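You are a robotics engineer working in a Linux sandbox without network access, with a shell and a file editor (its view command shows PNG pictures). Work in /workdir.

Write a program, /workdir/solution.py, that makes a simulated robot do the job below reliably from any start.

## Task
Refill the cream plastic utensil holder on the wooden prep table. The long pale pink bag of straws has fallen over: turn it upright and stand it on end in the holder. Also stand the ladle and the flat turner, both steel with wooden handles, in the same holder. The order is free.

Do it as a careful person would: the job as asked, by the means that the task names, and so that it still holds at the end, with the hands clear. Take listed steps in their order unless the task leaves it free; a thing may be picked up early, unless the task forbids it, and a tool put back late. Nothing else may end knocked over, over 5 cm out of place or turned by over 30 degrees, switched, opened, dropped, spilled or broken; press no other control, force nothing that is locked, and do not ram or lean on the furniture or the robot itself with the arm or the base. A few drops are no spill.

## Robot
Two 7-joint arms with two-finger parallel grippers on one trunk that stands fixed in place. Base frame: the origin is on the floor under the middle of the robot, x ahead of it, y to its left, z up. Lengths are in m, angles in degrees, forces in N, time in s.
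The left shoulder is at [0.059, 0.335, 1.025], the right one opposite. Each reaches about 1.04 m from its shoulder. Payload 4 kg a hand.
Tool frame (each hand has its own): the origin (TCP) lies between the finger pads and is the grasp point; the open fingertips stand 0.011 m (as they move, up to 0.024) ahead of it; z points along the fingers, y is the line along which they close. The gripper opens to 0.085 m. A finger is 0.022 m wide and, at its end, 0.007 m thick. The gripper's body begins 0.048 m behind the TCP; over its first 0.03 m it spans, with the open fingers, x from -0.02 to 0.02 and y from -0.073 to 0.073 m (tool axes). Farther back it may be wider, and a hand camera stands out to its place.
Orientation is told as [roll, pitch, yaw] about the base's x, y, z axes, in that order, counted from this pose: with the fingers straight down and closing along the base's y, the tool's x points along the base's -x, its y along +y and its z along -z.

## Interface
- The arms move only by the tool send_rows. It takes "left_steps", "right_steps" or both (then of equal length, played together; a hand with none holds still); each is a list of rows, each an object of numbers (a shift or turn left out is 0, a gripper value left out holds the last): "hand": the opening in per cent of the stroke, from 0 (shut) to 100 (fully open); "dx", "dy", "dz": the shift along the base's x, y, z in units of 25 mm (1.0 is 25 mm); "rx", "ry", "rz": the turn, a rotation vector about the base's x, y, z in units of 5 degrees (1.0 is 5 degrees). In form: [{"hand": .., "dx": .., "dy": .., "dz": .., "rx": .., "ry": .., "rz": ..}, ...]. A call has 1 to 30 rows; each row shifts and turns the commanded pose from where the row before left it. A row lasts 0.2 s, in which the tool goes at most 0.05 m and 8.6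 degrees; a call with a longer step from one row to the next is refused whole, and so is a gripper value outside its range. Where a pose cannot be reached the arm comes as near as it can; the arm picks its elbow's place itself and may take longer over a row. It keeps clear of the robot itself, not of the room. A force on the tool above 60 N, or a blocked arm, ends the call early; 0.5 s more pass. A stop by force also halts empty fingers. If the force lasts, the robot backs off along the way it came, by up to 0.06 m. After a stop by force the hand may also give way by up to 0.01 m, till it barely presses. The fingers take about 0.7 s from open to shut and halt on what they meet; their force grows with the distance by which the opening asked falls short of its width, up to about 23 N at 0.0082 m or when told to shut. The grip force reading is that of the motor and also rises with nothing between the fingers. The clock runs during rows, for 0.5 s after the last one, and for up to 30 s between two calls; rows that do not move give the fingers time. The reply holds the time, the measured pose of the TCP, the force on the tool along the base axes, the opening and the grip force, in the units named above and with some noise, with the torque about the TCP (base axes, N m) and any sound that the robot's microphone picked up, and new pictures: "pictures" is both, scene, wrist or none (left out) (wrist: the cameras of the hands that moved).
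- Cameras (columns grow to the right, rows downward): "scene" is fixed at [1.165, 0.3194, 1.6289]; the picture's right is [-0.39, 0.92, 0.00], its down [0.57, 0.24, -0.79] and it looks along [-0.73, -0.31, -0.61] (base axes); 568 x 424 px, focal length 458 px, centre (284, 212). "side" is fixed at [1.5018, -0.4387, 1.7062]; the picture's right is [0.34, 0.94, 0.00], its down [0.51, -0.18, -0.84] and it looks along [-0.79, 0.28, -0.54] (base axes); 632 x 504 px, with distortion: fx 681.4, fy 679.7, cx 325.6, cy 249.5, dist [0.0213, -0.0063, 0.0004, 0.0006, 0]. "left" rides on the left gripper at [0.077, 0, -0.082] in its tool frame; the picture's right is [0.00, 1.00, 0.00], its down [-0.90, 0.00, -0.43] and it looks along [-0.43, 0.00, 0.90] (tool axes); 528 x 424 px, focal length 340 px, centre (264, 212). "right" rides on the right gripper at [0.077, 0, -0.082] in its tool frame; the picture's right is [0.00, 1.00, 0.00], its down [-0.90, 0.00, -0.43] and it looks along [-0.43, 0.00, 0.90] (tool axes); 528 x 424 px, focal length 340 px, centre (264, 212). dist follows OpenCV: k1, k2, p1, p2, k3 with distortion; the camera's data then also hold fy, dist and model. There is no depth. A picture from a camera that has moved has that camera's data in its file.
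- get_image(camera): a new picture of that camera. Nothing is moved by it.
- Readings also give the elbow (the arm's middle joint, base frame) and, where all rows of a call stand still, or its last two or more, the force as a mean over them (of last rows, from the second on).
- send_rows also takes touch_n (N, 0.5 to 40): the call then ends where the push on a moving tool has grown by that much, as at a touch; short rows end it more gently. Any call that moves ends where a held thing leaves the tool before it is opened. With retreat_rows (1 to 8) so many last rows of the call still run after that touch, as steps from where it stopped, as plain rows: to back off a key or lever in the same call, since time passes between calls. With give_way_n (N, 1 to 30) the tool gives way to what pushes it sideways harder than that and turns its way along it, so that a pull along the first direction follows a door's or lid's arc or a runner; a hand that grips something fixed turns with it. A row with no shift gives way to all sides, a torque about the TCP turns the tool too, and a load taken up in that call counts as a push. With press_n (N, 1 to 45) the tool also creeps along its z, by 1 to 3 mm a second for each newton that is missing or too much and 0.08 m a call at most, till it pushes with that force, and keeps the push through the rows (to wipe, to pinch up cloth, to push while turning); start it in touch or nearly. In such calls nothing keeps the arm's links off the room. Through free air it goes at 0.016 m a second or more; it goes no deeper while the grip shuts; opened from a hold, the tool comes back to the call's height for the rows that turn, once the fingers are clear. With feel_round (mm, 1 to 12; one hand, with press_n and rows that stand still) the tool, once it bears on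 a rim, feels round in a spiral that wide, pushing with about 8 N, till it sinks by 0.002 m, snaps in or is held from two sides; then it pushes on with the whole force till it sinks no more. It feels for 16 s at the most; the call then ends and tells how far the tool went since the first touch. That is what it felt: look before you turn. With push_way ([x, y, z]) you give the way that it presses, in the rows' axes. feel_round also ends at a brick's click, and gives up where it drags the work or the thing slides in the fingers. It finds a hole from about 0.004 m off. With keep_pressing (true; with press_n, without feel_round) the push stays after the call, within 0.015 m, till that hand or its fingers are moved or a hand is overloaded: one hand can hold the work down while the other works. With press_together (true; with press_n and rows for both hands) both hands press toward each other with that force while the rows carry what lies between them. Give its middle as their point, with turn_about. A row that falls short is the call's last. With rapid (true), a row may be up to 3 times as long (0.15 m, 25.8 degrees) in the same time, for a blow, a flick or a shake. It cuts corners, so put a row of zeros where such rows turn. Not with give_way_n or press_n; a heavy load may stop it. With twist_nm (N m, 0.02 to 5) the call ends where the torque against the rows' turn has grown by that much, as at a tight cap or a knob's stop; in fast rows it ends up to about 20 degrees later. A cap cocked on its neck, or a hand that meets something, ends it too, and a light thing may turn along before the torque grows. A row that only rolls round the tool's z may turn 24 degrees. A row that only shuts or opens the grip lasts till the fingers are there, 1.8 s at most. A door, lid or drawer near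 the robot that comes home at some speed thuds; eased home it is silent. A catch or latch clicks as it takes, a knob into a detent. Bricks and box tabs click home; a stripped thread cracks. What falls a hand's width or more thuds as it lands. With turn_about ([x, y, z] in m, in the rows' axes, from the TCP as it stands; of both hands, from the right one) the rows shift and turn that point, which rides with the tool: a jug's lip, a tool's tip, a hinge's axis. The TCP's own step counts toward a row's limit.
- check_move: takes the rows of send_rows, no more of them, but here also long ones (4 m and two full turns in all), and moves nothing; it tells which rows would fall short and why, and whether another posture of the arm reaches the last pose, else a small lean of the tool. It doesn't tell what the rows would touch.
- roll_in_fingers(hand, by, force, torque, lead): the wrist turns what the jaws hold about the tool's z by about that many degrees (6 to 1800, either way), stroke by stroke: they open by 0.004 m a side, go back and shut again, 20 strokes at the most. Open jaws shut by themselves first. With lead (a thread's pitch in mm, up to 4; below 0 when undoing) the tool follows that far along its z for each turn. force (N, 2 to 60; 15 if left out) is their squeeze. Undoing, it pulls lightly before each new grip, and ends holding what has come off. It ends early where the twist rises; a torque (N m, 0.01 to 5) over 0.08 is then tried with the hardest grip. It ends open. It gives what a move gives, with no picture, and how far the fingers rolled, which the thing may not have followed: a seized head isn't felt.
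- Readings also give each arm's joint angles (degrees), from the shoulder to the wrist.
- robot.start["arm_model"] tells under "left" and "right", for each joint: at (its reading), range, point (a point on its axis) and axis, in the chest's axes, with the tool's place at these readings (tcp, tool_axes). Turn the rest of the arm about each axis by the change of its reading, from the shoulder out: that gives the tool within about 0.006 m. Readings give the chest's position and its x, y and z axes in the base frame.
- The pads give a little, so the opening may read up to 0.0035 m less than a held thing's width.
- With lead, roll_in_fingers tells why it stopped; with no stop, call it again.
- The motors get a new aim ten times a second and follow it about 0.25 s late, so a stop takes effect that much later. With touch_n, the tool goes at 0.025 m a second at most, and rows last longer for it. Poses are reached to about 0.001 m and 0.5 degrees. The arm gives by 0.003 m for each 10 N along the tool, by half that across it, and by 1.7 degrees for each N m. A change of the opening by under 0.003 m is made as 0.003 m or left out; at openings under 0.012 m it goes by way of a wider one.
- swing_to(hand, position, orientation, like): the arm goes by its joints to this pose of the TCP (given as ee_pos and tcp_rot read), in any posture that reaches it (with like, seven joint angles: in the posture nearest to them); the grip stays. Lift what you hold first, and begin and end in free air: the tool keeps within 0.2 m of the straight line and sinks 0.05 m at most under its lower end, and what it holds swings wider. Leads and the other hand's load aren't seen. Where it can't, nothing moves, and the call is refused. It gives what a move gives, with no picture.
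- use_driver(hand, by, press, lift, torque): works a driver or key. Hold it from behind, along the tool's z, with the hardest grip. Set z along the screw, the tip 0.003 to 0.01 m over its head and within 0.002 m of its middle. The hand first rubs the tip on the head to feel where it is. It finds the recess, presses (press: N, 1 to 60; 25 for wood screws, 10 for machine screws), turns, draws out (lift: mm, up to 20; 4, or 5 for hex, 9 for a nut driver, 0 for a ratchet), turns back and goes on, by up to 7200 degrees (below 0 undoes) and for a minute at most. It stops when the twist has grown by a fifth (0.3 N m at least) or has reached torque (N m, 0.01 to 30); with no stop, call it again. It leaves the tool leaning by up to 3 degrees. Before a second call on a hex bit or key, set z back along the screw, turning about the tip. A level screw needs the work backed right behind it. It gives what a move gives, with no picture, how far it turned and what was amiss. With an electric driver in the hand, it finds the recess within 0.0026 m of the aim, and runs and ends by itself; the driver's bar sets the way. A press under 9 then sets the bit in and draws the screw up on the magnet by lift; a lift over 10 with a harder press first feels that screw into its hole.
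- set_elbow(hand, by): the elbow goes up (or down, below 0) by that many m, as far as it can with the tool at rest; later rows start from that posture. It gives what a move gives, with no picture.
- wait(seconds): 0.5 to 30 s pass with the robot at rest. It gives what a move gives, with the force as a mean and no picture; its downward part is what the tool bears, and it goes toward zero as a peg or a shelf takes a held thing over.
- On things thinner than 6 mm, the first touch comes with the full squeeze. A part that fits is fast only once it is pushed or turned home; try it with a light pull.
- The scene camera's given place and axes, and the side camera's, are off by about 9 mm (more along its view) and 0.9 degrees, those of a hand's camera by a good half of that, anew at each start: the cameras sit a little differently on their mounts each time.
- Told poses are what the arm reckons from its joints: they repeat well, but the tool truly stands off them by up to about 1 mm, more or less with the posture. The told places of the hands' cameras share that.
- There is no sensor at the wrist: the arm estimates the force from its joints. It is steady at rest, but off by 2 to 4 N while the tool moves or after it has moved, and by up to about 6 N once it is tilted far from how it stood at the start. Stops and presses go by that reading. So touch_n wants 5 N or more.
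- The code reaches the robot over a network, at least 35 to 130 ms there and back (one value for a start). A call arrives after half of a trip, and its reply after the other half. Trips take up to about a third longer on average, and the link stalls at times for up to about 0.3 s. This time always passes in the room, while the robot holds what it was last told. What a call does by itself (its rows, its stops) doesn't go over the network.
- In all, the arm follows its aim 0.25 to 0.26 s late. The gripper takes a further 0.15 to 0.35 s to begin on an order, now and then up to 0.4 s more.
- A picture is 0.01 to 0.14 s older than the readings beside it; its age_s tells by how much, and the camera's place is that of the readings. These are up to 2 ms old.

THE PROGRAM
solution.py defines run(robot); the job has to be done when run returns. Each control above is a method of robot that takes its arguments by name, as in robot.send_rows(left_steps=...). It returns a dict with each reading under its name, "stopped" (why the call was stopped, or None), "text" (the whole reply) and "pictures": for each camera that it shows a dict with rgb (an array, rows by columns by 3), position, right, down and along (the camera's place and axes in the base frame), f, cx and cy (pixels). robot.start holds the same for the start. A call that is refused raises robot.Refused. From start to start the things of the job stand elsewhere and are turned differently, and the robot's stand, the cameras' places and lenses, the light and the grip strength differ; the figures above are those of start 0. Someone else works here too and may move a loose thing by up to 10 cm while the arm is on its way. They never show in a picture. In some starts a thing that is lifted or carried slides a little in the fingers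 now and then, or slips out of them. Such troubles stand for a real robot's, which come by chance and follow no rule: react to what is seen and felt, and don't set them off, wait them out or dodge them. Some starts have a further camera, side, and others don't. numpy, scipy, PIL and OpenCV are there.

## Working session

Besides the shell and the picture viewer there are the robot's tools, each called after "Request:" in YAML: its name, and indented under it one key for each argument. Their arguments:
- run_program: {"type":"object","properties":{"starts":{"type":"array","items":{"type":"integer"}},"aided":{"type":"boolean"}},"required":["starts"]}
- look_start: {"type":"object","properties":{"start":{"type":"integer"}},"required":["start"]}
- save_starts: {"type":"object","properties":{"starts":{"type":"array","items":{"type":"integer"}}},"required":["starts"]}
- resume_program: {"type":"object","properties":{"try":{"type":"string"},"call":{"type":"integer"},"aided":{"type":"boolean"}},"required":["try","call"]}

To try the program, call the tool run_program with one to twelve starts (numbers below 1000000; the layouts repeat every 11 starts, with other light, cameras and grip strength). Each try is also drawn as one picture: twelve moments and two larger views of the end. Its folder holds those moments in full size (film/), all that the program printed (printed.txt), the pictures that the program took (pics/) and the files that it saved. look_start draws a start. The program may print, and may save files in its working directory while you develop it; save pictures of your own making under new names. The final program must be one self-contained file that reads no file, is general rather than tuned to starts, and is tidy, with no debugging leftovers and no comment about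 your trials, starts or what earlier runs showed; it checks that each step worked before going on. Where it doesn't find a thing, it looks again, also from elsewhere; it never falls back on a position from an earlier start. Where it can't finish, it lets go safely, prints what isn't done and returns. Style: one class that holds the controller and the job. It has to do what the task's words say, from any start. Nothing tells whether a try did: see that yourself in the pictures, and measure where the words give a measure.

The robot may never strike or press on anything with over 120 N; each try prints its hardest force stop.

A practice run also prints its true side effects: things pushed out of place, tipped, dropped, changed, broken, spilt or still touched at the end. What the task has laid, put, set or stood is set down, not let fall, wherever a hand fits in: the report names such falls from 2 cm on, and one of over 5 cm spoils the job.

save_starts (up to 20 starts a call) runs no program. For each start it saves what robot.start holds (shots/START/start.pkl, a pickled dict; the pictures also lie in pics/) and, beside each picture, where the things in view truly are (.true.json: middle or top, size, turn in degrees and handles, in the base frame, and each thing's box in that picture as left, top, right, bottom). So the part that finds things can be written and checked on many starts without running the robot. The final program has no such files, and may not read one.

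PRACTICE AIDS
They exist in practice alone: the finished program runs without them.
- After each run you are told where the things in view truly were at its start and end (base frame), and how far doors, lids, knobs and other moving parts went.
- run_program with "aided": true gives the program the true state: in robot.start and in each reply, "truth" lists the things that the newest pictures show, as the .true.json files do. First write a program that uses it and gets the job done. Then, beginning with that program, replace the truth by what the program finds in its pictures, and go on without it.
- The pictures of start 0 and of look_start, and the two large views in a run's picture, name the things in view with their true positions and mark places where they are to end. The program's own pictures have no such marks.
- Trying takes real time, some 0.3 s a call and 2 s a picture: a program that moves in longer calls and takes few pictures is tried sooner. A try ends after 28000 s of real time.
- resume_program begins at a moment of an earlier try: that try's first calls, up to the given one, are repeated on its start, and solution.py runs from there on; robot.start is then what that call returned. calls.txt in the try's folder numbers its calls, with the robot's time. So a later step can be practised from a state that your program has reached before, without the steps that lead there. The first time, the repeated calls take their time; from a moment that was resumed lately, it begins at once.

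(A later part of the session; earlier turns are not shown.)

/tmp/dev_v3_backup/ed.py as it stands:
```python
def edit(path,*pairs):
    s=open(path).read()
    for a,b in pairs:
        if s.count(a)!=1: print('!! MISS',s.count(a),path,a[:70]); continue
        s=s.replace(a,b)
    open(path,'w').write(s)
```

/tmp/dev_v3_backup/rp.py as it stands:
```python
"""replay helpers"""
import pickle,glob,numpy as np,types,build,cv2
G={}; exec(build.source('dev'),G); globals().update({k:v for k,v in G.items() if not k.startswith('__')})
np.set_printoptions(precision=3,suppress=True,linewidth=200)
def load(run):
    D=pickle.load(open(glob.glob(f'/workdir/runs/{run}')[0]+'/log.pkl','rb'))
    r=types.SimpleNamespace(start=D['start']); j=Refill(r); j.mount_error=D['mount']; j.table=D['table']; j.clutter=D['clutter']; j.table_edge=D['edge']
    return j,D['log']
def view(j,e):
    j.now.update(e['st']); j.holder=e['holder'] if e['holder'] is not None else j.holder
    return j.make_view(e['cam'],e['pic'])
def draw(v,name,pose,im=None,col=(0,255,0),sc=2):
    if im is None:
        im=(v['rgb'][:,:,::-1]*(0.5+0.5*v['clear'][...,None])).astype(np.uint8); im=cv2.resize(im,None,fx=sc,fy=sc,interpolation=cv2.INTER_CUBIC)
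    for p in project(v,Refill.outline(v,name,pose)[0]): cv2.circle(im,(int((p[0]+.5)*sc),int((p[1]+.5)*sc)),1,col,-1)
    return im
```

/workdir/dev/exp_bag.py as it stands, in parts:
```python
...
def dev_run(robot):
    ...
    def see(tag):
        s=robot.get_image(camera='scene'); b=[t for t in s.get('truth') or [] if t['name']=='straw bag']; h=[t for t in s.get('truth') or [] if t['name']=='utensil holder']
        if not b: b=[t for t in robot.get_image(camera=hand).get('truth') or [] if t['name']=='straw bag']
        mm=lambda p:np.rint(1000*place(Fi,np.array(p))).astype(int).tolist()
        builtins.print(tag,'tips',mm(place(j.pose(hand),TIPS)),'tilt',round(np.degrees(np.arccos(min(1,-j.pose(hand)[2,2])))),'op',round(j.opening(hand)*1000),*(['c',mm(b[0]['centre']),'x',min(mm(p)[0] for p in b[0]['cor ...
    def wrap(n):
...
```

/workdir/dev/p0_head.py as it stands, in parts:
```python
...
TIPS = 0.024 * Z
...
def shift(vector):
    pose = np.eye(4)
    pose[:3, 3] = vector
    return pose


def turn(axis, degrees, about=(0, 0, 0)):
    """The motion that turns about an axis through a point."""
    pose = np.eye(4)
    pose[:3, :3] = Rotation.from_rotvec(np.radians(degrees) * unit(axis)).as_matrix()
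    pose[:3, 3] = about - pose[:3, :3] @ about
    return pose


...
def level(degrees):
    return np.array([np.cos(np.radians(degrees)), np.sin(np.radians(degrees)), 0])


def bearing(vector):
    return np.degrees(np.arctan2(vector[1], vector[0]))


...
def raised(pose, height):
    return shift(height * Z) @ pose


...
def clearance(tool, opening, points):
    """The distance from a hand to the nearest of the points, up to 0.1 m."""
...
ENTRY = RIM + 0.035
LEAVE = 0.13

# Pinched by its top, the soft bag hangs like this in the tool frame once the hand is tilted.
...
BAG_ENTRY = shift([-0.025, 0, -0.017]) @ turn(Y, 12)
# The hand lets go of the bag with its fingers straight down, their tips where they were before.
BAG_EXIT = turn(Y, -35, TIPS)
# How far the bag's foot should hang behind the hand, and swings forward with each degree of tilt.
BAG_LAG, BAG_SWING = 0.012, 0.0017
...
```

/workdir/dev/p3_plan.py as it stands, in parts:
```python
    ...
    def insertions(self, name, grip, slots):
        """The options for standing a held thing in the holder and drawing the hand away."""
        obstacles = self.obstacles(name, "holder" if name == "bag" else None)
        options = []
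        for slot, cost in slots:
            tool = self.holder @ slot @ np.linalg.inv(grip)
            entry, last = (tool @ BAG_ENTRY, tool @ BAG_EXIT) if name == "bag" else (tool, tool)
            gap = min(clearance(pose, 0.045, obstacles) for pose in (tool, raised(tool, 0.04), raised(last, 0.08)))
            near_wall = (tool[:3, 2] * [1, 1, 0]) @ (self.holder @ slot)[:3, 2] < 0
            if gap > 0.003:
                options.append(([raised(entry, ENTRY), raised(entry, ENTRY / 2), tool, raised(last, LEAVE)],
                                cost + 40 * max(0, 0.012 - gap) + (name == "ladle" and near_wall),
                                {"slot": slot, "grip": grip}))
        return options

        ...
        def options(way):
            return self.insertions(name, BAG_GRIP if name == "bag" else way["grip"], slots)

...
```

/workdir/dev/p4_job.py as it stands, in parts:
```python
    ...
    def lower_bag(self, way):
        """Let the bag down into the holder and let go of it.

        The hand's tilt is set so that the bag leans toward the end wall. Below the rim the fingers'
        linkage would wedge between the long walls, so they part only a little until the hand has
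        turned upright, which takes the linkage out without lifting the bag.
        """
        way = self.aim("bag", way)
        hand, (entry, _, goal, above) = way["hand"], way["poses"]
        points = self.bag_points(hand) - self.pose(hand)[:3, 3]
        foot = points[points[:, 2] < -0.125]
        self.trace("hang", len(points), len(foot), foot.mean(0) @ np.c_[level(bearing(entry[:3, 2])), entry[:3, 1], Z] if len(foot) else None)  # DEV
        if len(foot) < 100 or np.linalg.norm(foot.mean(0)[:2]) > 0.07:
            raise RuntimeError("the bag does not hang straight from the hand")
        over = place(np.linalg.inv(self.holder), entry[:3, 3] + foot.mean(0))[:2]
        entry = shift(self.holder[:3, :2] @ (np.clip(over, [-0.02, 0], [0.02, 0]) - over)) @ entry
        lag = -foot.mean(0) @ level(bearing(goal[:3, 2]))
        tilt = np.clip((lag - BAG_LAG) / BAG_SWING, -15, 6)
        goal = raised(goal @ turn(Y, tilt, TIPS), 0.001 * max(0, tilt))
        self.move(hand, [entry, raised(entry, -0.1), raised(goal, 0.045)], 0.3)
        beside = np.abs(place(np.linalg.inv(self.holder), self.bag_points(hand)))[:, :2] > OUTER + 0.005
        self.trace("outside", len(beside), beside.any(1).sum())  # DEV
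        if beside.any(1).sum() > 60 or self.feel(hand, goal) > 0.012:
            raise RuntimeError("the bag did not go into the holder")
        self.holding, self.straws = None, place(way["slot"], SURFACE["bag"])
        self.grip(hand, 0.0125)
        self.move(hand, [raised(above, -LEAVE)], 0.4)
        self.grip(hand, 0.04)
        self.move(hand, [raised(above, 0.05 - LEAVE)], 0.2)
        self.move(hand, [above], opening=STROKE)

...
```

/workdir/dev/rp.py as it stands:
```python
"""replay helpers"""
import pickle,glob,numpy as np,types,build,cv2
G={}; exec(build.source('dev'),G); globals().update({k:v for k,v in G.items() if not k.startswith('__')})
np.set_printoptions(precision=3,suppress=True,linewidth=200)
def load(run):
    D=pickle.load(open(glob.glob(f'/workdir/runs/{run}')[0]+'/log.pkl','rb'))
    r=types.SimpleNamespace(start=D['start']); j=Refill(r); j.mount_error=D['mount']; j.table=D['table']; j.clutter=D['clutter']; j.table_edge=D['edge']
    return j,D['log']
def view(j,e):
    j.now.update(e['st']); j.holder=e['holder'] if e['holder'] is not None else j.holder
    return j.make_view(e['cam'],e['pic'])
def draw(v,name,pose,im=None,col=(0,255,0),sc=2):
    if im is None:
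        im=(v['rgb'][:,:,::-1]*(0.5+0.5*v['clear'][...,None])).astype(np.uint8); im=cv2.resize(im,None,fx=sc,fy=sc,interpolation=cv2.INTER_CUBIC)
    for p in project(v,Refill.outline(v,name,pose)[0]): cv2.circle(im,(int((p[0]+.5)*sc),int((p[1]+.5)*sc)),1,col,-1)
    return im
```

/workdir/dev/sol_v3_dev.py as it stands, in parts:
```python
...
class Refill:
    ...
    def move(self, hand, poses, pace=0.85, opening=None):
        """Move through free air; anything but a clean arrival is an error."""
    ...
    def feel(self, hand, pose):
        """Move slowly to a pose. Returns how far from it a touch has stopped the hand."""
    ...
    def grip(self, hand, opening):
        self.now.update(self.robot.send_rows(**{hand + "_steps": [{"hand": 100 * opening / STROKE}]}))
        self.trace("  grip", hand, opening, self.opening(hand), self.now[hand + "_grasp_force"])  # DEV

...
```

Request:
resume_program:
  try: "017_start16"
  call: 44
  aided: true

```text
start 16: the program crashed; ended at 80 s after 23 calls; force stops 0; side effects: none; picture: runs/019_start16/film.png
truly, at the start (base frame, m): ladle middle [0.588, 0.501, 0.793], turned -91.0 degrees; turner middle [0.47, 0.34, 0.784], turned 90.0 degrees; straw bag middle [0.526, -0.31, 0.795], turned 169.0 degrees; utensil holder middle [0.545, -0.025, 0.885], turned -139.0 degrees
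truly, at the end (base frame, m): ladle middle [0.588, 0.501, 0.793], turned -91.0 degrees; turner middle [0.47, 0.34, 0.784], turned 90.0 degrees; straw bag middle [0.579, -0.003, 0.863]; utensil holder middle [0.545, -0.025, 0.885], turned -139.0 degrees; basil bunch middle [0.74, 0.0, 0.816], turned 100.0 degrees; chilli middle [0.72, 0.12, 0.807], turned 90.0 degrees; chilli middle [0.745, 0.12, 0.807], turned 98.0 degrees; stone pestle middle [0.74, -0.165, 0.865], turned 90.0 degrees; chilli middle [0.77, 0.12, 0.807], turned 106.0 degrees; basil bunch middle [0.82, 0.0, 0.816], turned 75.0 degrees; lime middle [0.74, 0.21, 0.822], turned 90.0 degrees; wooden board middle [0.8, 0.1, 0.791], turned 90.0 degrees; tomato middle [0.82, 0.21, 0.827], turned 90.0 degrees; morning pill box sunday lid middle [0.691, 0.31, 0.804], turned to -0.0 degrees (shut 0.0, open 110.0); lemongrass stalk middle [0.9, 0.1, 0.81], turned 92.0 degrees; stone mortar middle [0.77, -0.28, 0.823], turned 90.0 degrees
truly, parts that move: morning pill box friday lid turns from 0 (shut) to 110 (open) degrees: -0 at the start, -0 to -0 on the way, -0 at the end; morning pill box thursday lid turns from 0 (shut) to 110 (open) degrees: -0 at the start, -0 to -0 on the way, -0 at the end; morning pill box saturday lid turns from 0 (shut) to 110 (open) degrees: -0 at the start, -0 to -0 on the way, -0 at the end; morning pill box sunday lid turns from 0 (shut) to 110 (open) degrees: -0 at the start, -0 to -0 on the way, -0 at the end; morning pill box wednesday lid turns from 0 (shut) to 110 (open) degrees: -0 at the start, -0 to -0 on the way, -0 at the end; morning pill box tuesday lid turns from 0 (shut) to 110 (open) degrees: -0 at the start, -0 to -0 on the way, -0 at the end
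hang 3643 923 [-0.031 -0.017 -0.148]
feel tips [56, -1, 171] tilt 41 op 1 c [30, 3, 107] x -2 69 top 187 H [0, 0]
grip tips [56, -1, 170] tilt 41 op 13 c [39, 3, 82] x -2 70 top 169 H [0, 0]
move tips [57, 0, 164] tilt 0 op 13 c [40, 1, 80] x -2 69 top 165 H [0, 0]
grip tips [57, 0, 164] tilt 0 op 40 c [40, -4, 80] x -2 70 top 166 H [0, 0]
move tips [56, -1, 214] tilt 0 op 40 c [40, -6, 79] x -2 70 top 165 H [0, 0]
short right hand would fall short: row 1 (row 1: joint 6 at its end (1 is at the shoulder); short by 0.009 m and 0.0 degrees; no clear posture reaches the last pose from here; it does with the tool turned by [10.0, -11.0, 0.0] degrees about the base axes)
Traceback (most recent call last):
  File "solution.py", line 1468, in run
    return dev_run(robot)  # DEV
  File "solution.py", line 1514, in dev_run
    j.lower_bag(dict(hand=hand,slot=slot,grip=BAG_GRIP)); robot.wait(seconds=1); see('end')
    ~~~~~~~~~~~^^^^^^^^^^^^^^^^^^^^^^^^^^^^^^^^^^^^^^^^^
  File "solution.py", line 1370, in lower_bag
    self.move(hand, [above], opening=STROKE)
    ~~~~~~~~~^^^^^^^^^^^^^^^^^^^^^^^^^^^^^^^
  File "solution.py", line 1507, in g
    r=f(*a,**k)
  File "solution.py", line 350, in move
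    raise RuntimeError("the arm cannot go the planned way")
RuntimeError: the arm cannot go the planned way
```

```bash
cd /workdir/dev; python3 - <<'E'
from rp import *
j,L=load('017_start16')
print(j.arms['right']['range'].T)
E
sed -i "s/'op',round(j.opening(hand)\*1000),/'op',round(j.opening(hand)*1000),j.joints(hand).round().astype(int),/" exp_bag.py; python3 exp_bag.py 017_start16
```

```text
[[-175. -126. -175.    2. -175. -117. -175.]
 [ 175.  126.  175.  145.  175.  117.  175.]]
017_start16 call 44
```

Request:
resume_program:
  try: "017_start16"
  call: 44
  aided: true

```text
start 16: the program crashed; ended at 80 s after 23 calls; force stops 0; side effects: none; picture: runs/020_start16/film.png
truly, at the start (base frame, m): ladle middle [0.588, 0.501, 0.793], turned -91.0 degrees; turner middle [0.47, 0.34, 0.784], turned 90.0 degrees; straw bag middle [0.526, -0.31, 0.795], turned 169.0 degrees; utensil holder middle [0.545, -0.025, 0.885], turned -139.0 degrees
truly, at the end (base frame, m): ladle middle [0.588, 0.501, 0.793], turned -91.0 degrees; turner middle [0.47, 0.34, 0.784], turned 90.0 degrees; straw bag middle [0.575, 0.003, 0.866]; utensil holder middle [0.545, -0.025, 0.885], turned -139.0 degrees; basil bunch middle [0.74, 0.0, 0.816], turned 100.0 degrees; chilli middle [0.72, 0.12, 0.807], turned 90.0 degrees; chilli middle [0.745, 0.12, 0.807], turned 98.0 degrees; stone pestle middle [0.74, -0.165, 0.865], turned 90.0 degrees; chilli middle [0.77, 0.12, 0.807], turned 106.0 degrees; basil bunch middle [0.82, 0.0, 0.816], turned 75.0 degrees; lime middle [0.74, 0.21, 0.822], turned 90.0 degrees; wooden board middle [0.8, 0.1, 0.791], turned 90.0 degrees; tomato middle [0.82, 0.21, 0.827], turned 90.0 degrees; morning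 pill box sunday lid middle [0.691, 0.31, 0.804], turned to -0.0 degrees (shut 0.0, open 110.0); lemongrass stalk middle [0.9, 0.1, 0.81], turned 92.0 degrees; stone mortar middle [0.77, -0.28, 0.823], turned 90.0 degrees
truly, parts that move: morning pill box sunday lid turns from 0 (shut) to 110 (open) degrees: -0 at the start, -0 to -0 on the way, -0 at the end
hang 3618 916 [-0.031 -0.017 -0.148]
feel tips [57, 0, 171] tilt 41 op 1 [ 41  24  17 106 -57  18  62] c [30, 3, 108] x -4 54 top 188 H [0, 0]
grip tips [57, 0, 171] tilt 41 op 13 [ 41  24  17 106 -57  18  62] c [39, 5, 83] x 2 69 top 171 H [0, 0]
move tips [56, -1, 163] tilt 0 op 13 [ 46  50  37  47 -28  89  21] c [40, 5, 81] x 2 70 top 166 H [0, 0]
grip tips [56, -1, 164] tilt 0 op 40 [ 46  50  37  47 -28  89  21] c [40, 2, 82] x 2 70 top 169 H [0, 0]
move tips [57, -1, 215] tilt 0 op 40 [ 43  50  36  36 -27  98  18] c [41, 1, 82] x 2 70 top 169 H [0, 0]
short right hand would fall short: row 1 (row 1: joint 6 at its end (1 is at the shoulder); short by 0.009 m and 0.0 degrees; no clear posture reaches the last pose from here; it does with the tool turned by [10.0, -11.0, 0.0] degrees about the base axes)
Traceback (most recent call last):
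  File "solution.py", line 1468, in run
    return dev_run(robot)  # DEV
  File "solution.py", line 1514, in dev_run
    j.lower_bag(dict(hand=hand,slot=slot,grip=BAG_GRIP)); robot.wait(seconds=1); see('end')
    ~~~~~~~~~~~^^^^^^^^^^^^^^^^^^^^^^^^^^^^^^^^^^^^^^^^^
  File "solution.py", line 1370, in lower_bag
    self.move(hand, [above], opening=STROKE)
    ~~~~~~~~~^^^^^^^^^^^^^^^^^^^^^^^^^^^^^^^
  File "solution.py", line 1507, in g
    r=f(*a,**k)
  File "solution.py", line 350, in move
    raise RuntimeError("the arm cannot go the planned way")
RuntimeError: the arm cannot go the planned way
```

```bash
cd /workdir/dev; python3 - <<'E'
from ed import edit
edit('p0_head.py',('''# The hand lets go of the bag with its fingers straight down, their tips where they were before.
BAG_EXIT = turn(Y, -35, TIPS)
''','''# The hand lets go of the bag with its fingers nearly upright, their tips where they were before.
BAG_EXIT = turn(Y, -23, TIPS)
'''),('''LEAVE = 0.13
''','''CLEAR, LEAVE = 0.05, 0.13
'''))
edit('p3_plan.py',('''            gap = min(clearance(pose, 0.045, obstacles) for pose in (tool, raised(tool, 0.04), raised(last, 0.08)))
''','''            poses = [raised(entry, ENTRY), raised(entry, ENTRY / 2), tool, raised(last, CLEAR), raised(tool, LEAVE)]
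            gap = min(clearance(pose, 0.045, obstacles) for pose in poses[2:4])
'''),('''                options.append(([raised(entry, ENTRY), raised(entry, ENTRY / 2), tool, raised(last, LEAVE)],
                                cost + 40''','''                options.append((poses, cost + 40'''))
edit('p4_job.py',('''(entry, _, goal, above) = way["hand"], way["poses"]
        points''','''(entry, _, goal, out, above) = way["hand"], way["poses"]
        points'''),('''        self.move(hand, [raised(above, -LEAVE)], 0.4)
        self.grip(hand, 0.04)
        self.move(hand, [raised(above, 0.05 - LEAVE)], 0.2)
''','''        self.move(hand, [raised(out, 0.003 - CLEAR)], 0.4)
        self.grip(hand, 0.035)
        self.move(hand, [out], 0.2)
'''),('''hand, (entry, _, goal, above) = way["hand"], way["poses"]
            self.move''','''hand, (entry, _, goal, _, above) = way["hand"], way["poses"]
            self.move'''))
E
python3 exp_bag.py 017_start16;  sh tp.sh | grep -v "ladle\|turner" | cut -c1-150
```

```text
017_start16 call 44
start 0
   bag 3  (right 0.45 (0.023 15 1) head 82 tilt 35 [0.029 0.0 0.018] [0.09 0.0 1.0])
start 1
   bag 3  (right 0.75 (0.021 8 1) head 95 tilt 35 [0.029 0.0 0.018] [0.09 0.0 1.0])
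start 2
   bag 0  None
   bag 13  (right 1.73 (0.1 -15 1) head 119 tilt 15 [-0.03 0.0 0.0] 30)
   bag 3  (right 0.53 (0.023 15 1) head 90 tilt 35 [0.029 0.0 0.018] [0.09 0.0 1.0])
start 3
   bag 3  (right 0.39 (0.023 15 1) head 21 tilt 35 [0.029 0.0 0.018] [0.09 0.0 1.0])
start 4
   bag 0  None
   bag 15  (right 1.36 (0.1 0 1) head 0 tilt 0 [0.0 -0.0 0.0] 60)
   bag 3  (right 0.5 (0.023 15 1) head -34 tilt 35 [0.029 0.0 0.018] [0.09 0.0 1.0])
start 5
   bag 1  (right 0.78 (0.019 0 1) head 41 tilt 35 [-0.029 0.0 0.018] [-0.09 0.0 1.0])
start 6
   bag 3  (right 1.25 (0.021 8 1) head 113 tilt 35 [-0.029 0.0 0.018] [-0.09 0.0 1.0])
start 7
   bag 3  (right 0.44 (0.023 15 1) head -7 tilt 35 [0.029 0.0 0.018] [0.09 0.0 1.0])
start 8
   bag 1  (right 1.54 (0.019 0 1) head -43 tilt 35 [0.029 0.0 0.018] [0.09 0.0 1.0])
start 9
   bag 3  (right 0.7 (0.021 8 1) head -13 tilt 35 [0.029 0.0 0.018] [0.09 0.0 1.0])
start 10
   bag 1  (right 1.3 (0.019 0 1) head 107 tilt 35 [0.029 0.0 0.018] [0.09 0.0 1.0])
```

Request:
resume_program:
  try: "017_start16"
  call: 44
  aided: true

```text
start 16: the program ran to its end; ended at 83 s after 27 calls; force stops 0; side effects: none; picture: runs/021_start16/film.png
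truly, at the start (base frame, m): ladle middle [0.588, 0.501, 0.793], turned -91.0 degrees; turner middle [0.47, 0.34, 0.784], turned 90.0 degrees; straw bag middle [0.526, -0.31, 0.795], turned 169.0 degrees; utensil holder middle [0.545, -0.025, 0.885], turned -139.0 degrees
truly, at the end (base frame, m): ladle middle [0.588, 0.501, 0.793], turned -91.0 degrees; utensil box top [0.545, -0.025, 0.784], turned -139.0 degrees; turner middle [0.47, 0.34, 0.784], turned 90.0 degrees; straw bag middle [0.575, 0.001, 0.864]; utensil holder middle [0.545, -0.025, 0.885], turned -139.0 degrees; basil bunch middle [0.74, 0.0, 0.816], turned 100.0 degrees; stone pestle middle [0.74, -0.165, 0.865], turned 90.0 degrees; chilli middle [0.72, 0.12, 0.807], turned 90.0 degrees; chilli middle [0.745, 0.12, 0.807], turned 98.0 degrees; chilli middle [0.77, 0.12, 0.807], turned 106.0 degrees; basil bunch middle [0.82, 0.0, 0.816], turned 75.0 degrees; lime middle [0.74, 0.21, 0.822], turned 90.0 degrees; wooden board middle [0.8, 0.1, 0.791], turned 90.0 degrees; tomato middle [0.82, 0.21, 0.827], turned 90.0 degrees; morning pill box sunday lid middle [0.691, 0.31, 0.804], turned to -0.0 degrees (shut 0.0, open 110.0); lemongrass stalk middle [0.9, 0.1, 0.81], turned 92.0 degrees
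truly, parts that move: morning pill box sunday lid turns from 0 (shut) to 110 (open) degrees: -0 at the start, -0 to -0 on the way, -0 at the end
hang 3620 924 [-0.031 -0.017 -0.148]
feel tips [56, -2, 170] tilt 41 op 1 [ 40  24  16 106 -58  17  64] c [28, 1, 107] x -8 53 top 187 H [0, 0]
grip tips [56, -2, 170] tilt 41 op 13 [ 40  24  16 106 -58  17  64] c [37, 3, 82] x -2 70 top 169 H [0, 0]
move tips [57, 0, 168] tilt 12 op 13 [ 51  41  38  68 -29  68  27] c [40, 1, 80] x -2 70 top 166 H [0, 0]
grip tips [57, 0, 168] tilt 12 op 35 [ 51  41  38  68 -29  68  27] c [40, 1, 80] x -2 69 top 167 H [0, 0]
move tips [56, -1, 215] tilt 12 op 35 [ 50  39  39  62 -28  75  25] c [40, 0, 80] x -2 70 top 167 H [0, 0]
move tips [56, 0, 294] tilt 35 op 85 [ 56  21  38  86 -31  47  32] c [40, 0, 80] x -2 70 top 167 H [0, 0]
end tips [56, 0, 294] tilt 35 op 85 [ 56  21  38  86 -31  47  32] c [40, 0, 80] x -2 70 top 167 H [0, 0]
```

```bash
cd /workdir/dev; python3 exp_bag.py 016_start917; python3 exp_bag.py 017_start904;  python3 exp_bag.py 016_start0
```

```text
016_start917 call 74
017_start904 call 150
016_start0 call 42
```

Request:
resume_program:
  try: "016_start0"
  call: 42
  aided: true

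```text
start 0: the program ran to its end; ended at 82 s after 27 calls; force stops 0; side effects: none; picture: runs/022_start0/film.png
truly, at the start (base frame, m): ladle middle [0.58, 0.342, 0.793], turned 90.0 degrees; turner middle [0.47, 0.34, 0.784], turned 90.0 degrees; straw bag middle [0.526, -0.31, 0.795], turned 169.0 degrees; utensil holder middle [0.471, 0.02, 0.885], turned 82.0 degrees
truly, at the end (base frame, m): ladle middle [0.58, 0.342, 0.793], turned 90.0 degrees; utensil box top [0.472, 0.023, 0.784], turned 82.0 degrees; turner middle [0.47, 0.34, 0.784], turned 90.0 degrees; straw bag middle [0.478, 0.073, 0.871]; utensil holder middle [0.472, 0.023, 0.885], turned 82.0 degrees; chilli middle [0.72, 0.12, 0.807], turned 90.0 degrees; basil bunch middle [0.74, 0.0, 0.816], turned 100.0 degrees; chilli middle [0.745, 0.12, 0.807], turned 98.0 degrees; lime middle [0.74, 0.21, 0.822], turned 90.0 degrees; chilli middle [0.77, 0.12, 0.807], turned 106.0 degrees; stone pestle middle [0.74, -0.165, 0.865], turned 90.0 degrees; morning pill box sunday lid middle [0.691, 0.31, 0.804], turned to -0.0 degrees (shut 0.0, open 110.0); wooden board middle [0.8, 0.1, 0.791], turned 90.0 degrees; basil bunch middle [0.82, 0.0, 0.816], turned 75.0 degrees
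truly, parts that move: morning pill box friday lid turns from 0 (shut) to 110 (open) degrees: -0 at the start, -0 to -0 on the way, -0 at the end; morning pill box thursday lid turns from 0 (shut) to 110 (open) degrees: -0 at the start, -0 to -0 on the way, -0 at the end; morning pill box saturday lid turns from 0 (shut) to 110 (open) degrees: -0 at the start, -0 to -0 on the way, -0 at the end; morning pill box wednesday lid turns from 0 (shut) to 110 (open) degrees: -0 at the start, -0 to -0 on the way, -0 at the end; morning pill box sunday lid turns from 0 (shut) to 110 (open) degrees: -0 at the start, -0 to -0 on the way, -0 at the end; morning pill box tuesday lid turns from 0 (shut) to 110 (open) degrees: -0 at the start, -0 to -0 on the way, -0 at the end
hang 2678 948 [ 0.013 -0.004 -0.151]
feel tips [57, 2, 162] tilt 20 op 1 [ 44  30  13  85 -27  55  62] c [53, 2, 88] x 29 65 top 173 H [3, -1]
grip tips [57, 2, 162] tilt 20 op 11 [ 44  30  13  84 -27  55  62] c [53, -1, 86] x 29 66 top 175 H [3, -1]
move tips [58, 1, 166] tilt 12 op 11 [ 49  34  16  76 -19  64  54] c [53, -1, 86] x 29 66 top 176 H [3, -1]
grip tips [58, 1, 167] tilt 12 op 35 [ 49  34  16  75 -19  65  54] c [54, -1, 87] x 30 69 top 178 H [3, -1]
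move tips [57, 2, 213] tilt 12 op 35 [ 48  32  16  70 -18  72  51] c [53, 0, 87] x 30 71 top 177 H [3, -1]
move tips [57, 0, 293] tilt 35 op 85 [ 36  20  11  84 -37  61  69] c [53, 0, 87] x 30 71 top 177 H [3, -1]
end tips [57, 0, 293] tilt 35 op 85 [ 36  20  11  84 -37  61  69] c [53, 0, 87] x 30 71 top 177 H [3, -1]
```

```bash
cd /workdir/dev; python3 exp_bag.py 016_start917
```

```text
016_start917 call 74
```

Request:
resume_program:
  try: "016_start917"
  call: 74
  aided: true

```text
start 917: the program ran to its end; ended at 126 s after 27 calls; force stops 0; side effects: none; picture: runs/023_start917/film.png
truly, at the start (base frame, m): ladle middle [0.54, 0.215, 0.793], turned 93.0 degrees; turner middle [0.42, 0.111, 0.784], turned 92.0 degrees; straw bag middle [0.476, -0.36, 0.795], turned 169.0 degrees; utensil holder middle [0.516, -0.178, 0.885], turned -34.0 degrees; sour plum jar middle [0.43, -0.53, 0.88], turned 90.0 degrees
truly, at the end (base frame, m): ladle middle [0.54, 0.215, 0.793], turned 93.0 degrees; utensil box top [0.516, -0.178, 0.784], turned -34.0 degrees; turner middle [0.42, 0.111, 0.784], turned 92.0 degrees; straw bag middle [0.551, -0.217, 0.869]; utensil holder middle [0.516, -0.178, 0.885], turned -34.0 degrees; stone pestle middle [0.69, -0.215, 0.865], turned 90.0 degrees; stone mortar middle [0.72, -0.33, 0.823], turned 90.0 degrees; basil bunch middle [0.69, -0.05, 0.816], turned 100.0 degrees; basil bunch middle [0.77, -0.05, 0.816], turned 75.0 degrees; chilli middle [0.67, 0.07, 0.807], turned 90.0 degrees; sour plum jar middle [0.43, -0.53, 0.88], turned 90.0 degrees; garlic clove middle [0.651, -0.47, 0.795], turned 90.0 degrees; chilli middle [0.695, 0.07, 0.807], turned 98.0 degrees; garlic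 clove middle [0.669, -0.47, 0.795], turned 90.0 degrees; sauce dish middle [0.66, -0.47, 0.791], turned 90.0 degrees; chilli middle [0.72, 0.07, 0.807], turned 106.0 degrees
truly, parts that move: morning pill box wednesday lid turns from 0 (shut) to 110 (open) degrees: -0 at the start, -0 to -0 on the way, -0 at the end; morning pill box tuesday lid turns from 0 (shut) to 110 (open) degrees: -0 at the start, -0 to -0 on the way, -0 at the end; morning pill box thursday lid turns from 0 (shut) to 110 (open) degrees: -0 at the start, -0 to -0 on the way, -0 at the end; morning pill box monday lid turns from 0 (shut) to 110 (open) degrees: -0 at the start, -0 to -0 on the way, -0 at the end; morning pill box friday lid turns from 0 (shut) to 110 (open) degrees: -0 at the start, -0 to -0 on the way, -0 at the end; morning pill box saturday lid turns from 0 (shut) to 110 (open) degrees: -0 at the start, -0 to -0 on the way, -0 at the end; morning pill box sunday lid turns from 0 (shut) to 110 (open) degrees: -0 at the start, -0 to -0 on the way, -0 at the end
hang 1820 1030 [ 0.02  -0.    -0.165]
feel tips [58, 1, 165] tilt 20 op 1 [ 10  26 -20  93  31  57 -77] c [49, -6, 85] x 30 68 top 174 H [0, 0]
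grip tips [58, 1, 164] tilt 20 op 13 [ 10  26 -20  93  31  57 -77] c [49, -9, 85] x 31 63 top 172 H [0, 0]
move tips [59, 1, 168] tilt 12 op 13 [  4  28 -24  86  24  63 -69] c [49, -8, 85] x 30 63 top 173 H [0, 0]
grip tips [59, 1, 168] tilt 12 op 35 [  4  28 -24  86  24  63 -69] c [50, -11, 85] x 31 70 top 173 H [0, 0]
move tips [58, 1, 214] tilt 12 op 35 [  4  26 -24  81  22  70 -66] c [51, -13, 86] x 31 70 top 177 H [0, 0]
move tips [58, 1, 295] tilt 35 op 85 [ 18  16 -20  89  42  68 -84] c [51, -13, 85] x 31 70 top 176 H [0, 0]
end tips [58, 1, 295] tilt 35 op 85 [ 18  16 -20  89  42  68 -84] c [51, -13, 85] x 31 70 top 176 H [0, 0]
```

```bash
cd /workdir/dev; python3 - <<'E'
from ed import edit
edit('p4_job.py',('''        lag = -foot.mean(0) @ level(bearing(goal[:3, 2]))
        tilt = np.clip((lag - BAG_LAG) / BAG_SWING, -15, 6)
        goal = raised(goal @ turn(Y, tilt, TIPS), 0.001 * max(0, tilt))
        self.move(hand, [entry, raised(entry, -0.1), raised(goal, 0.045)], 0.3)
''','''        ahead = level(bearing(goal[:3, 2]))
        lead = foot.mean(0) @ ahead + BAG_LAG
        tilt = np.clip(-lead / BAG_SWING, -12, 6)
        goal = raised(goal @ turn(Y, tilt, TIPS), 0.001 * max(0, tilt))
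        landing = shift(-np.clip(lead, 0, 0.02) * ahead) @ goal
        self.move(hand, [entry, raised(entry, -0.1), raised(landing, 0.045)], 0.3)
'''),('''or self.feel(hand, goal) > 0.012:''','''or any(self.feel(hand, pose) > 0.012 for pose in (landing, goal)):'''),
('''        The hand's tilt is set so that the bag leans toward the end wall. Below''','''        Its foot lands short of its top, so that it leans toward the end wall. Below'''))
E
python3 exp_bag.py 016_start917
```

```text
016_start917 call 74
```

Request:
resume_program:
  try: "016_start917"
  call: 74
  aided: true

```text
start 917: the program ran to its end; ended at 127 s after 29 calls; force stops 0; side effects: none; picture: runs/024_start917/film.png
truly, at the start (base frame, m): ladle middle [0.54, 0.215, 0.793], turned 93.0 degrees; turner middle [0.42, 0.111, 0.784], turned 92.0 degrees; straw bag middle [0.476, -0.36, 0.795], turned 169.0 degrees; utensil holder middle [0.516, -0.178, 0.885], turned -34.0 degrees; sour plum jar middle [0.43, -0.53, 0.88], turned 90.0 degrees
truly, at the end (base frame, m): ladle middle [0.54, 0.215, 0.793], turned 93.0 degrees; utensil box top [0.516, -0.178, 0.784], turned -34.0 degrees; turner middle [0.42, 0.111, 0.784], turned 92.0 degrees; straw bag middle [0.544, -0.216, 0.87]; utensil holder middle [0.516, -0.178, 0.885], turned -34.0 degrees; stone pestle middle [0.69, -0.215, 0.865], turned 90.0 degrees; stone mortar middle [0.72, -0.33, 0.823], turned 90.0 degrees; basil bunch middle [0.69, -0.05, 0.816], turned 100.0 degrees; basil bunch middle [0.77, -0.05, 0.816], turned 75.0 degrees; chilli middle [0.67, 0.07, 0.807], turned 90.0 degrees; sour plum jar middle [0.43, -0.53, 0.88], turned 90.0 degrees; garlic clove middle [0.651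, -0.47, 0.795], turned 90.0 degrees; chilli middle [0.695, 0.07, 0.807], turned 98.0 degrees; garlic clove middle [0.669, -0.47, 0.795], turned 90.0 degrees; sauce dish middle [0.66, -0.47, 0.791], turned 90.0 degrees; chilli middle [0.72, 0.07, 0.807], turned 106.0 degrees
hang 1841 1022 [ 0.019 -0.    -0.164]
feel tips [38, 0, 164] tilt 23 op 2 [ 14  24 -20  98  36  55 -85] c [44, -9, 85] x 9 70 top 174 H [0, 0]
feel tips [59, 2, 164] tilt 23 op 1 [ 13  25 -19  96  36  55 -82] c [46, -5, 86] x 8 69 top 173 H [0, 0]
grip tips [58, 1, 165] tilt 23 op 13 [ 12  25 -19  96  35  55 -82] c [45, -6, 86] x 9 70 top 173 H [0, 0]
move tips [58, 1, 167] tilt 12 op 13 [  3  29 -25  86  25  63 -69] c [45, -6, 86] x 8 71 top 174 H [0, 0]
grip tips [58, 1, 167] tilt 12 op 35 [  3  29 -25  86  25  63 -69] c [44, -10, 87] x 9 70 top 175 H [0, 0]
move tips [59, 0, 215] tilt 12 op 35 [  3  26 -25  81  23  70 -66] c [44, -16, 86] x 9 71 top 178 H [0, 0]
move tips [59, 1, 295] tilt 35 op 85 [ 17  16 -21  89  42  68 -84] c [44, -16, 86] x 9 70 top 178 H [0, 0]
end tips [59, 1, 295] tilt 35 op 85 [ 17  16 -21  89  42  68 -84] c [44, -16, 86] x 9 70 top 178 H [0, 0]
```

```bash
cd /workdir/dev; python3 exp_bag.py 016_start0
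```

```text
016_start0 call 42
```

Request:
resume_program:
  try: "016_start0"
  call: 42
  aided: true

```text
start 0: the program ran to its end; ended at 82 s after 29 calls; force stops 0; side effects: none; picture: runs/025_start0/film.png
truly, at the start (base frame, m): ladle middle [0.58, 0.342, 0.793], turned 90.0 degrees; turner middle [0.47, 0.34, 0.784], turned 90.0 degrees; straw bag middle [0.526, -0.31, 0.795], turned 169.0 degrees; utensil holder middle [0.471, 0.02, 0.885], turned 82.0 degrees
truly, at the end (base frame, m): ladle middle [0.58, 0.342, 0.793], turned 90.0 degrees; utensil box top [0.471, 0.021, 0.784], turned 82.0 degrees; turner middle [0.47, 0.34, 0.784], turned 90.0 degrees; straw bag middle [0.473, 0.064, 0.868]; utensil holder middle [0.471, 0.021, 0.885], turned 82.0 degrees; chilli middle [0.72, 0.12, 0.807], turned 90.0 degrees; basil bunch middle [0.74, 0.0, 0.816], turned 100.0 degrees; chilli middle [0.745, 0.12, 0.807], turned 98.0 degrees; lime middle [0.74, 0.21, 0.822], turned 90.0 degrees; chilli middle [0.77, 0.12, 0.807], turned 106.0 degrees; stone pestle middle [0.74, -0.165, 0.865], turned 90.0 degrees; morning pill box sunday lid middle [0.691, 0.31, 0.804], turned to -0.0 degrees (shut 0.0, open 110.0); wooden board middle [0.8, 0.1, 0.791], turned 90.0 degrees
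truly, parts that move: morning pill box sunday lid turns from 0 (shut) to 110 (open) degrees: -0 at the start, -0 to -0 on the way, -0 at the end; morning pill box saturday lid turns from 0 (shut) to 110 (open) degrees: -0 at the start, -0 to -0 on the way, -0 at the end; morning pill box friday lid turns from 0 (shut) to 110 (open) degrees: -0 at the start, -0 to -0 on the way, -0 at the end
hang 2748 974 [ 0.012 -0.005 -0.151]
feel tips [38, 1, 164] tilt 23 op 1 [ 41  27  12  90 -30  52  68] c [32, 0, 89] x 2 61 top 175 H [0, 0]
feel tips [57, 1, 164] tilt 23 op 1 [ 42  29  12  87 -30  53  66] c [43, 1, 89] x 6 70 top 174 H [1, 0]
grip tips [57, 1, 164] tilt 23 op 13 [ 42  29  12  87 -29  53  65] c [44, -1, 85] x 5 71 top 173 H [1, 0]
move tips [58, 1, 166] tilt 12 op 13 [ 49  34  16  76 -20  64  54] c [43, -1, 85] x 4 71 top 174 H [1, 0]
grip tips [58, 1, 166] tilt 12 op 35 [ 49  34  16  76 -20  64  54] c [43, 2, 85] x 4 70 top 174 H [1, 0]
move tips [57, 1, 213] tilt 12 op 35 [ 50  32  19  70 -20  72  52] c [44, 4, 84] x 4 71 top 173 H [1, 0]
move tips [57, 1, 293] tilt 34 op 85 [ 37  20  12  83 -37  62  69] c [44, 4, 84] x 4 71 top 173 H [1, 0]
end tips [57, 1, 293] tilt 34 op 85 [ 37  20  12  83 -37  62  69] c [44, 4, 84] x 4 71 top 173 H [1, 0]
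```

```bash
cd /workdir; sed -i 's/np.clip(lead, 0, 0.02) \* ahead/np.clip(lead, 0, 0.015) * ahead/' dev/p4_job.py; for s in 0 1 4 6 901 904 905 910 911 917 920; do echo -n "$s: "; grep straws runs/017_start$s/trace.txt | awk '{$1="";$2="";print}' | sed 's/0\.0*//g; s/  */ /g' | head -3 | tr '\n' ';'; echo; done
```

```text
0:  2890 [ 24 -32 3 ] [ 49 -1 89] [68 32 198]; 3244 [ 2 -4 3] [ 47 -1 86] [68 32 198]; 2293 [ 16 -36 3 ] [ 48 -6 104] [68 28 198];
1:  3972 [ 4 -32 3 ] [43 3 1 ] [68 28 198]; 2974 [ 24 -36 3 ] [49 2 9 ] [68 28 198]; 3037 [ 2 -36 3 ] [49 2 89] [68 28 198];
4:  3044 [-68 -36 3 ] [-45 -7 89] [-8 24 198]; 4385 [-68 -32 3 ] [-38 -9 101] [ 24 198]; 2995 [-68 -36 3 ] [-42 -7 92] [-4 2 198];
6:  4277 [ 8 -28 3 ] [4 3 91] [68 32 198]; 3262 [ 8 -28 3 ] [44 1 87] [68 28 198]; 3494 [ 8 -32 3 ] [43 3 86] [68 32 198];
901:  3993 [ 8 -32 3 ] [42 1 91] [68 36 198]; 2754 [ 12 -32 3 ] [42 85] [64 36 198]; 3843 [ 8 -32 3 ] [ 41 -1 94] [68 28 198];
904:  3892 [ 12 -36 3 ] [46 1 98] [68 44 198]; 1462 [ 28 -36 3 ] [48 96] [68 4 198]; 1663 [ 32 -4 3 ] [5 2 101] [68 44 198];
905:  4039 [ 8 -16 3 ] [45 15 103] [68 44 198]; 2991 [ 32 -16 3 ] [5 19 94] [68 44 198]; 2874 [ 28 -2 3 ] [49 2 98] [68 44 198];
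910:  3727 [-68 -32 3 ] [-43 -2 92] [-12 32 198]; 4504 [-68 -32 3 ] [-38 -7 102] [12 32 198]; 4926 [-68 -32 3 ] [-36 -6 101] [8 32 198];
911:  4802 [-68 -28 3 ] [-38 1 97] [ 32 198]; 4092 [-68 -28 3 ] [-39 -6 103] [4 36 198]; 4036 [-68 -28 3 ] [-41 -3 97] [-8 32 198];
917:  3113 [-68 -44 3 ] [-51 -12 91] [-24 32 198]; 3249 [-68 -4 3 ] [-46 -11 96] [-16 32 198]; 3214 [-68 -44 3 ] [-51 -13 93] [-8 32 198];
920:  3965 [-68 -36 3 ] [-43 12 92] [-8 44 198]; 4056 [-68 -32 3 ] [-43 8 98] [-12 44 198]; 4040 [-68 -36 3 ] [-44 8 96] [-16 44 198];
```

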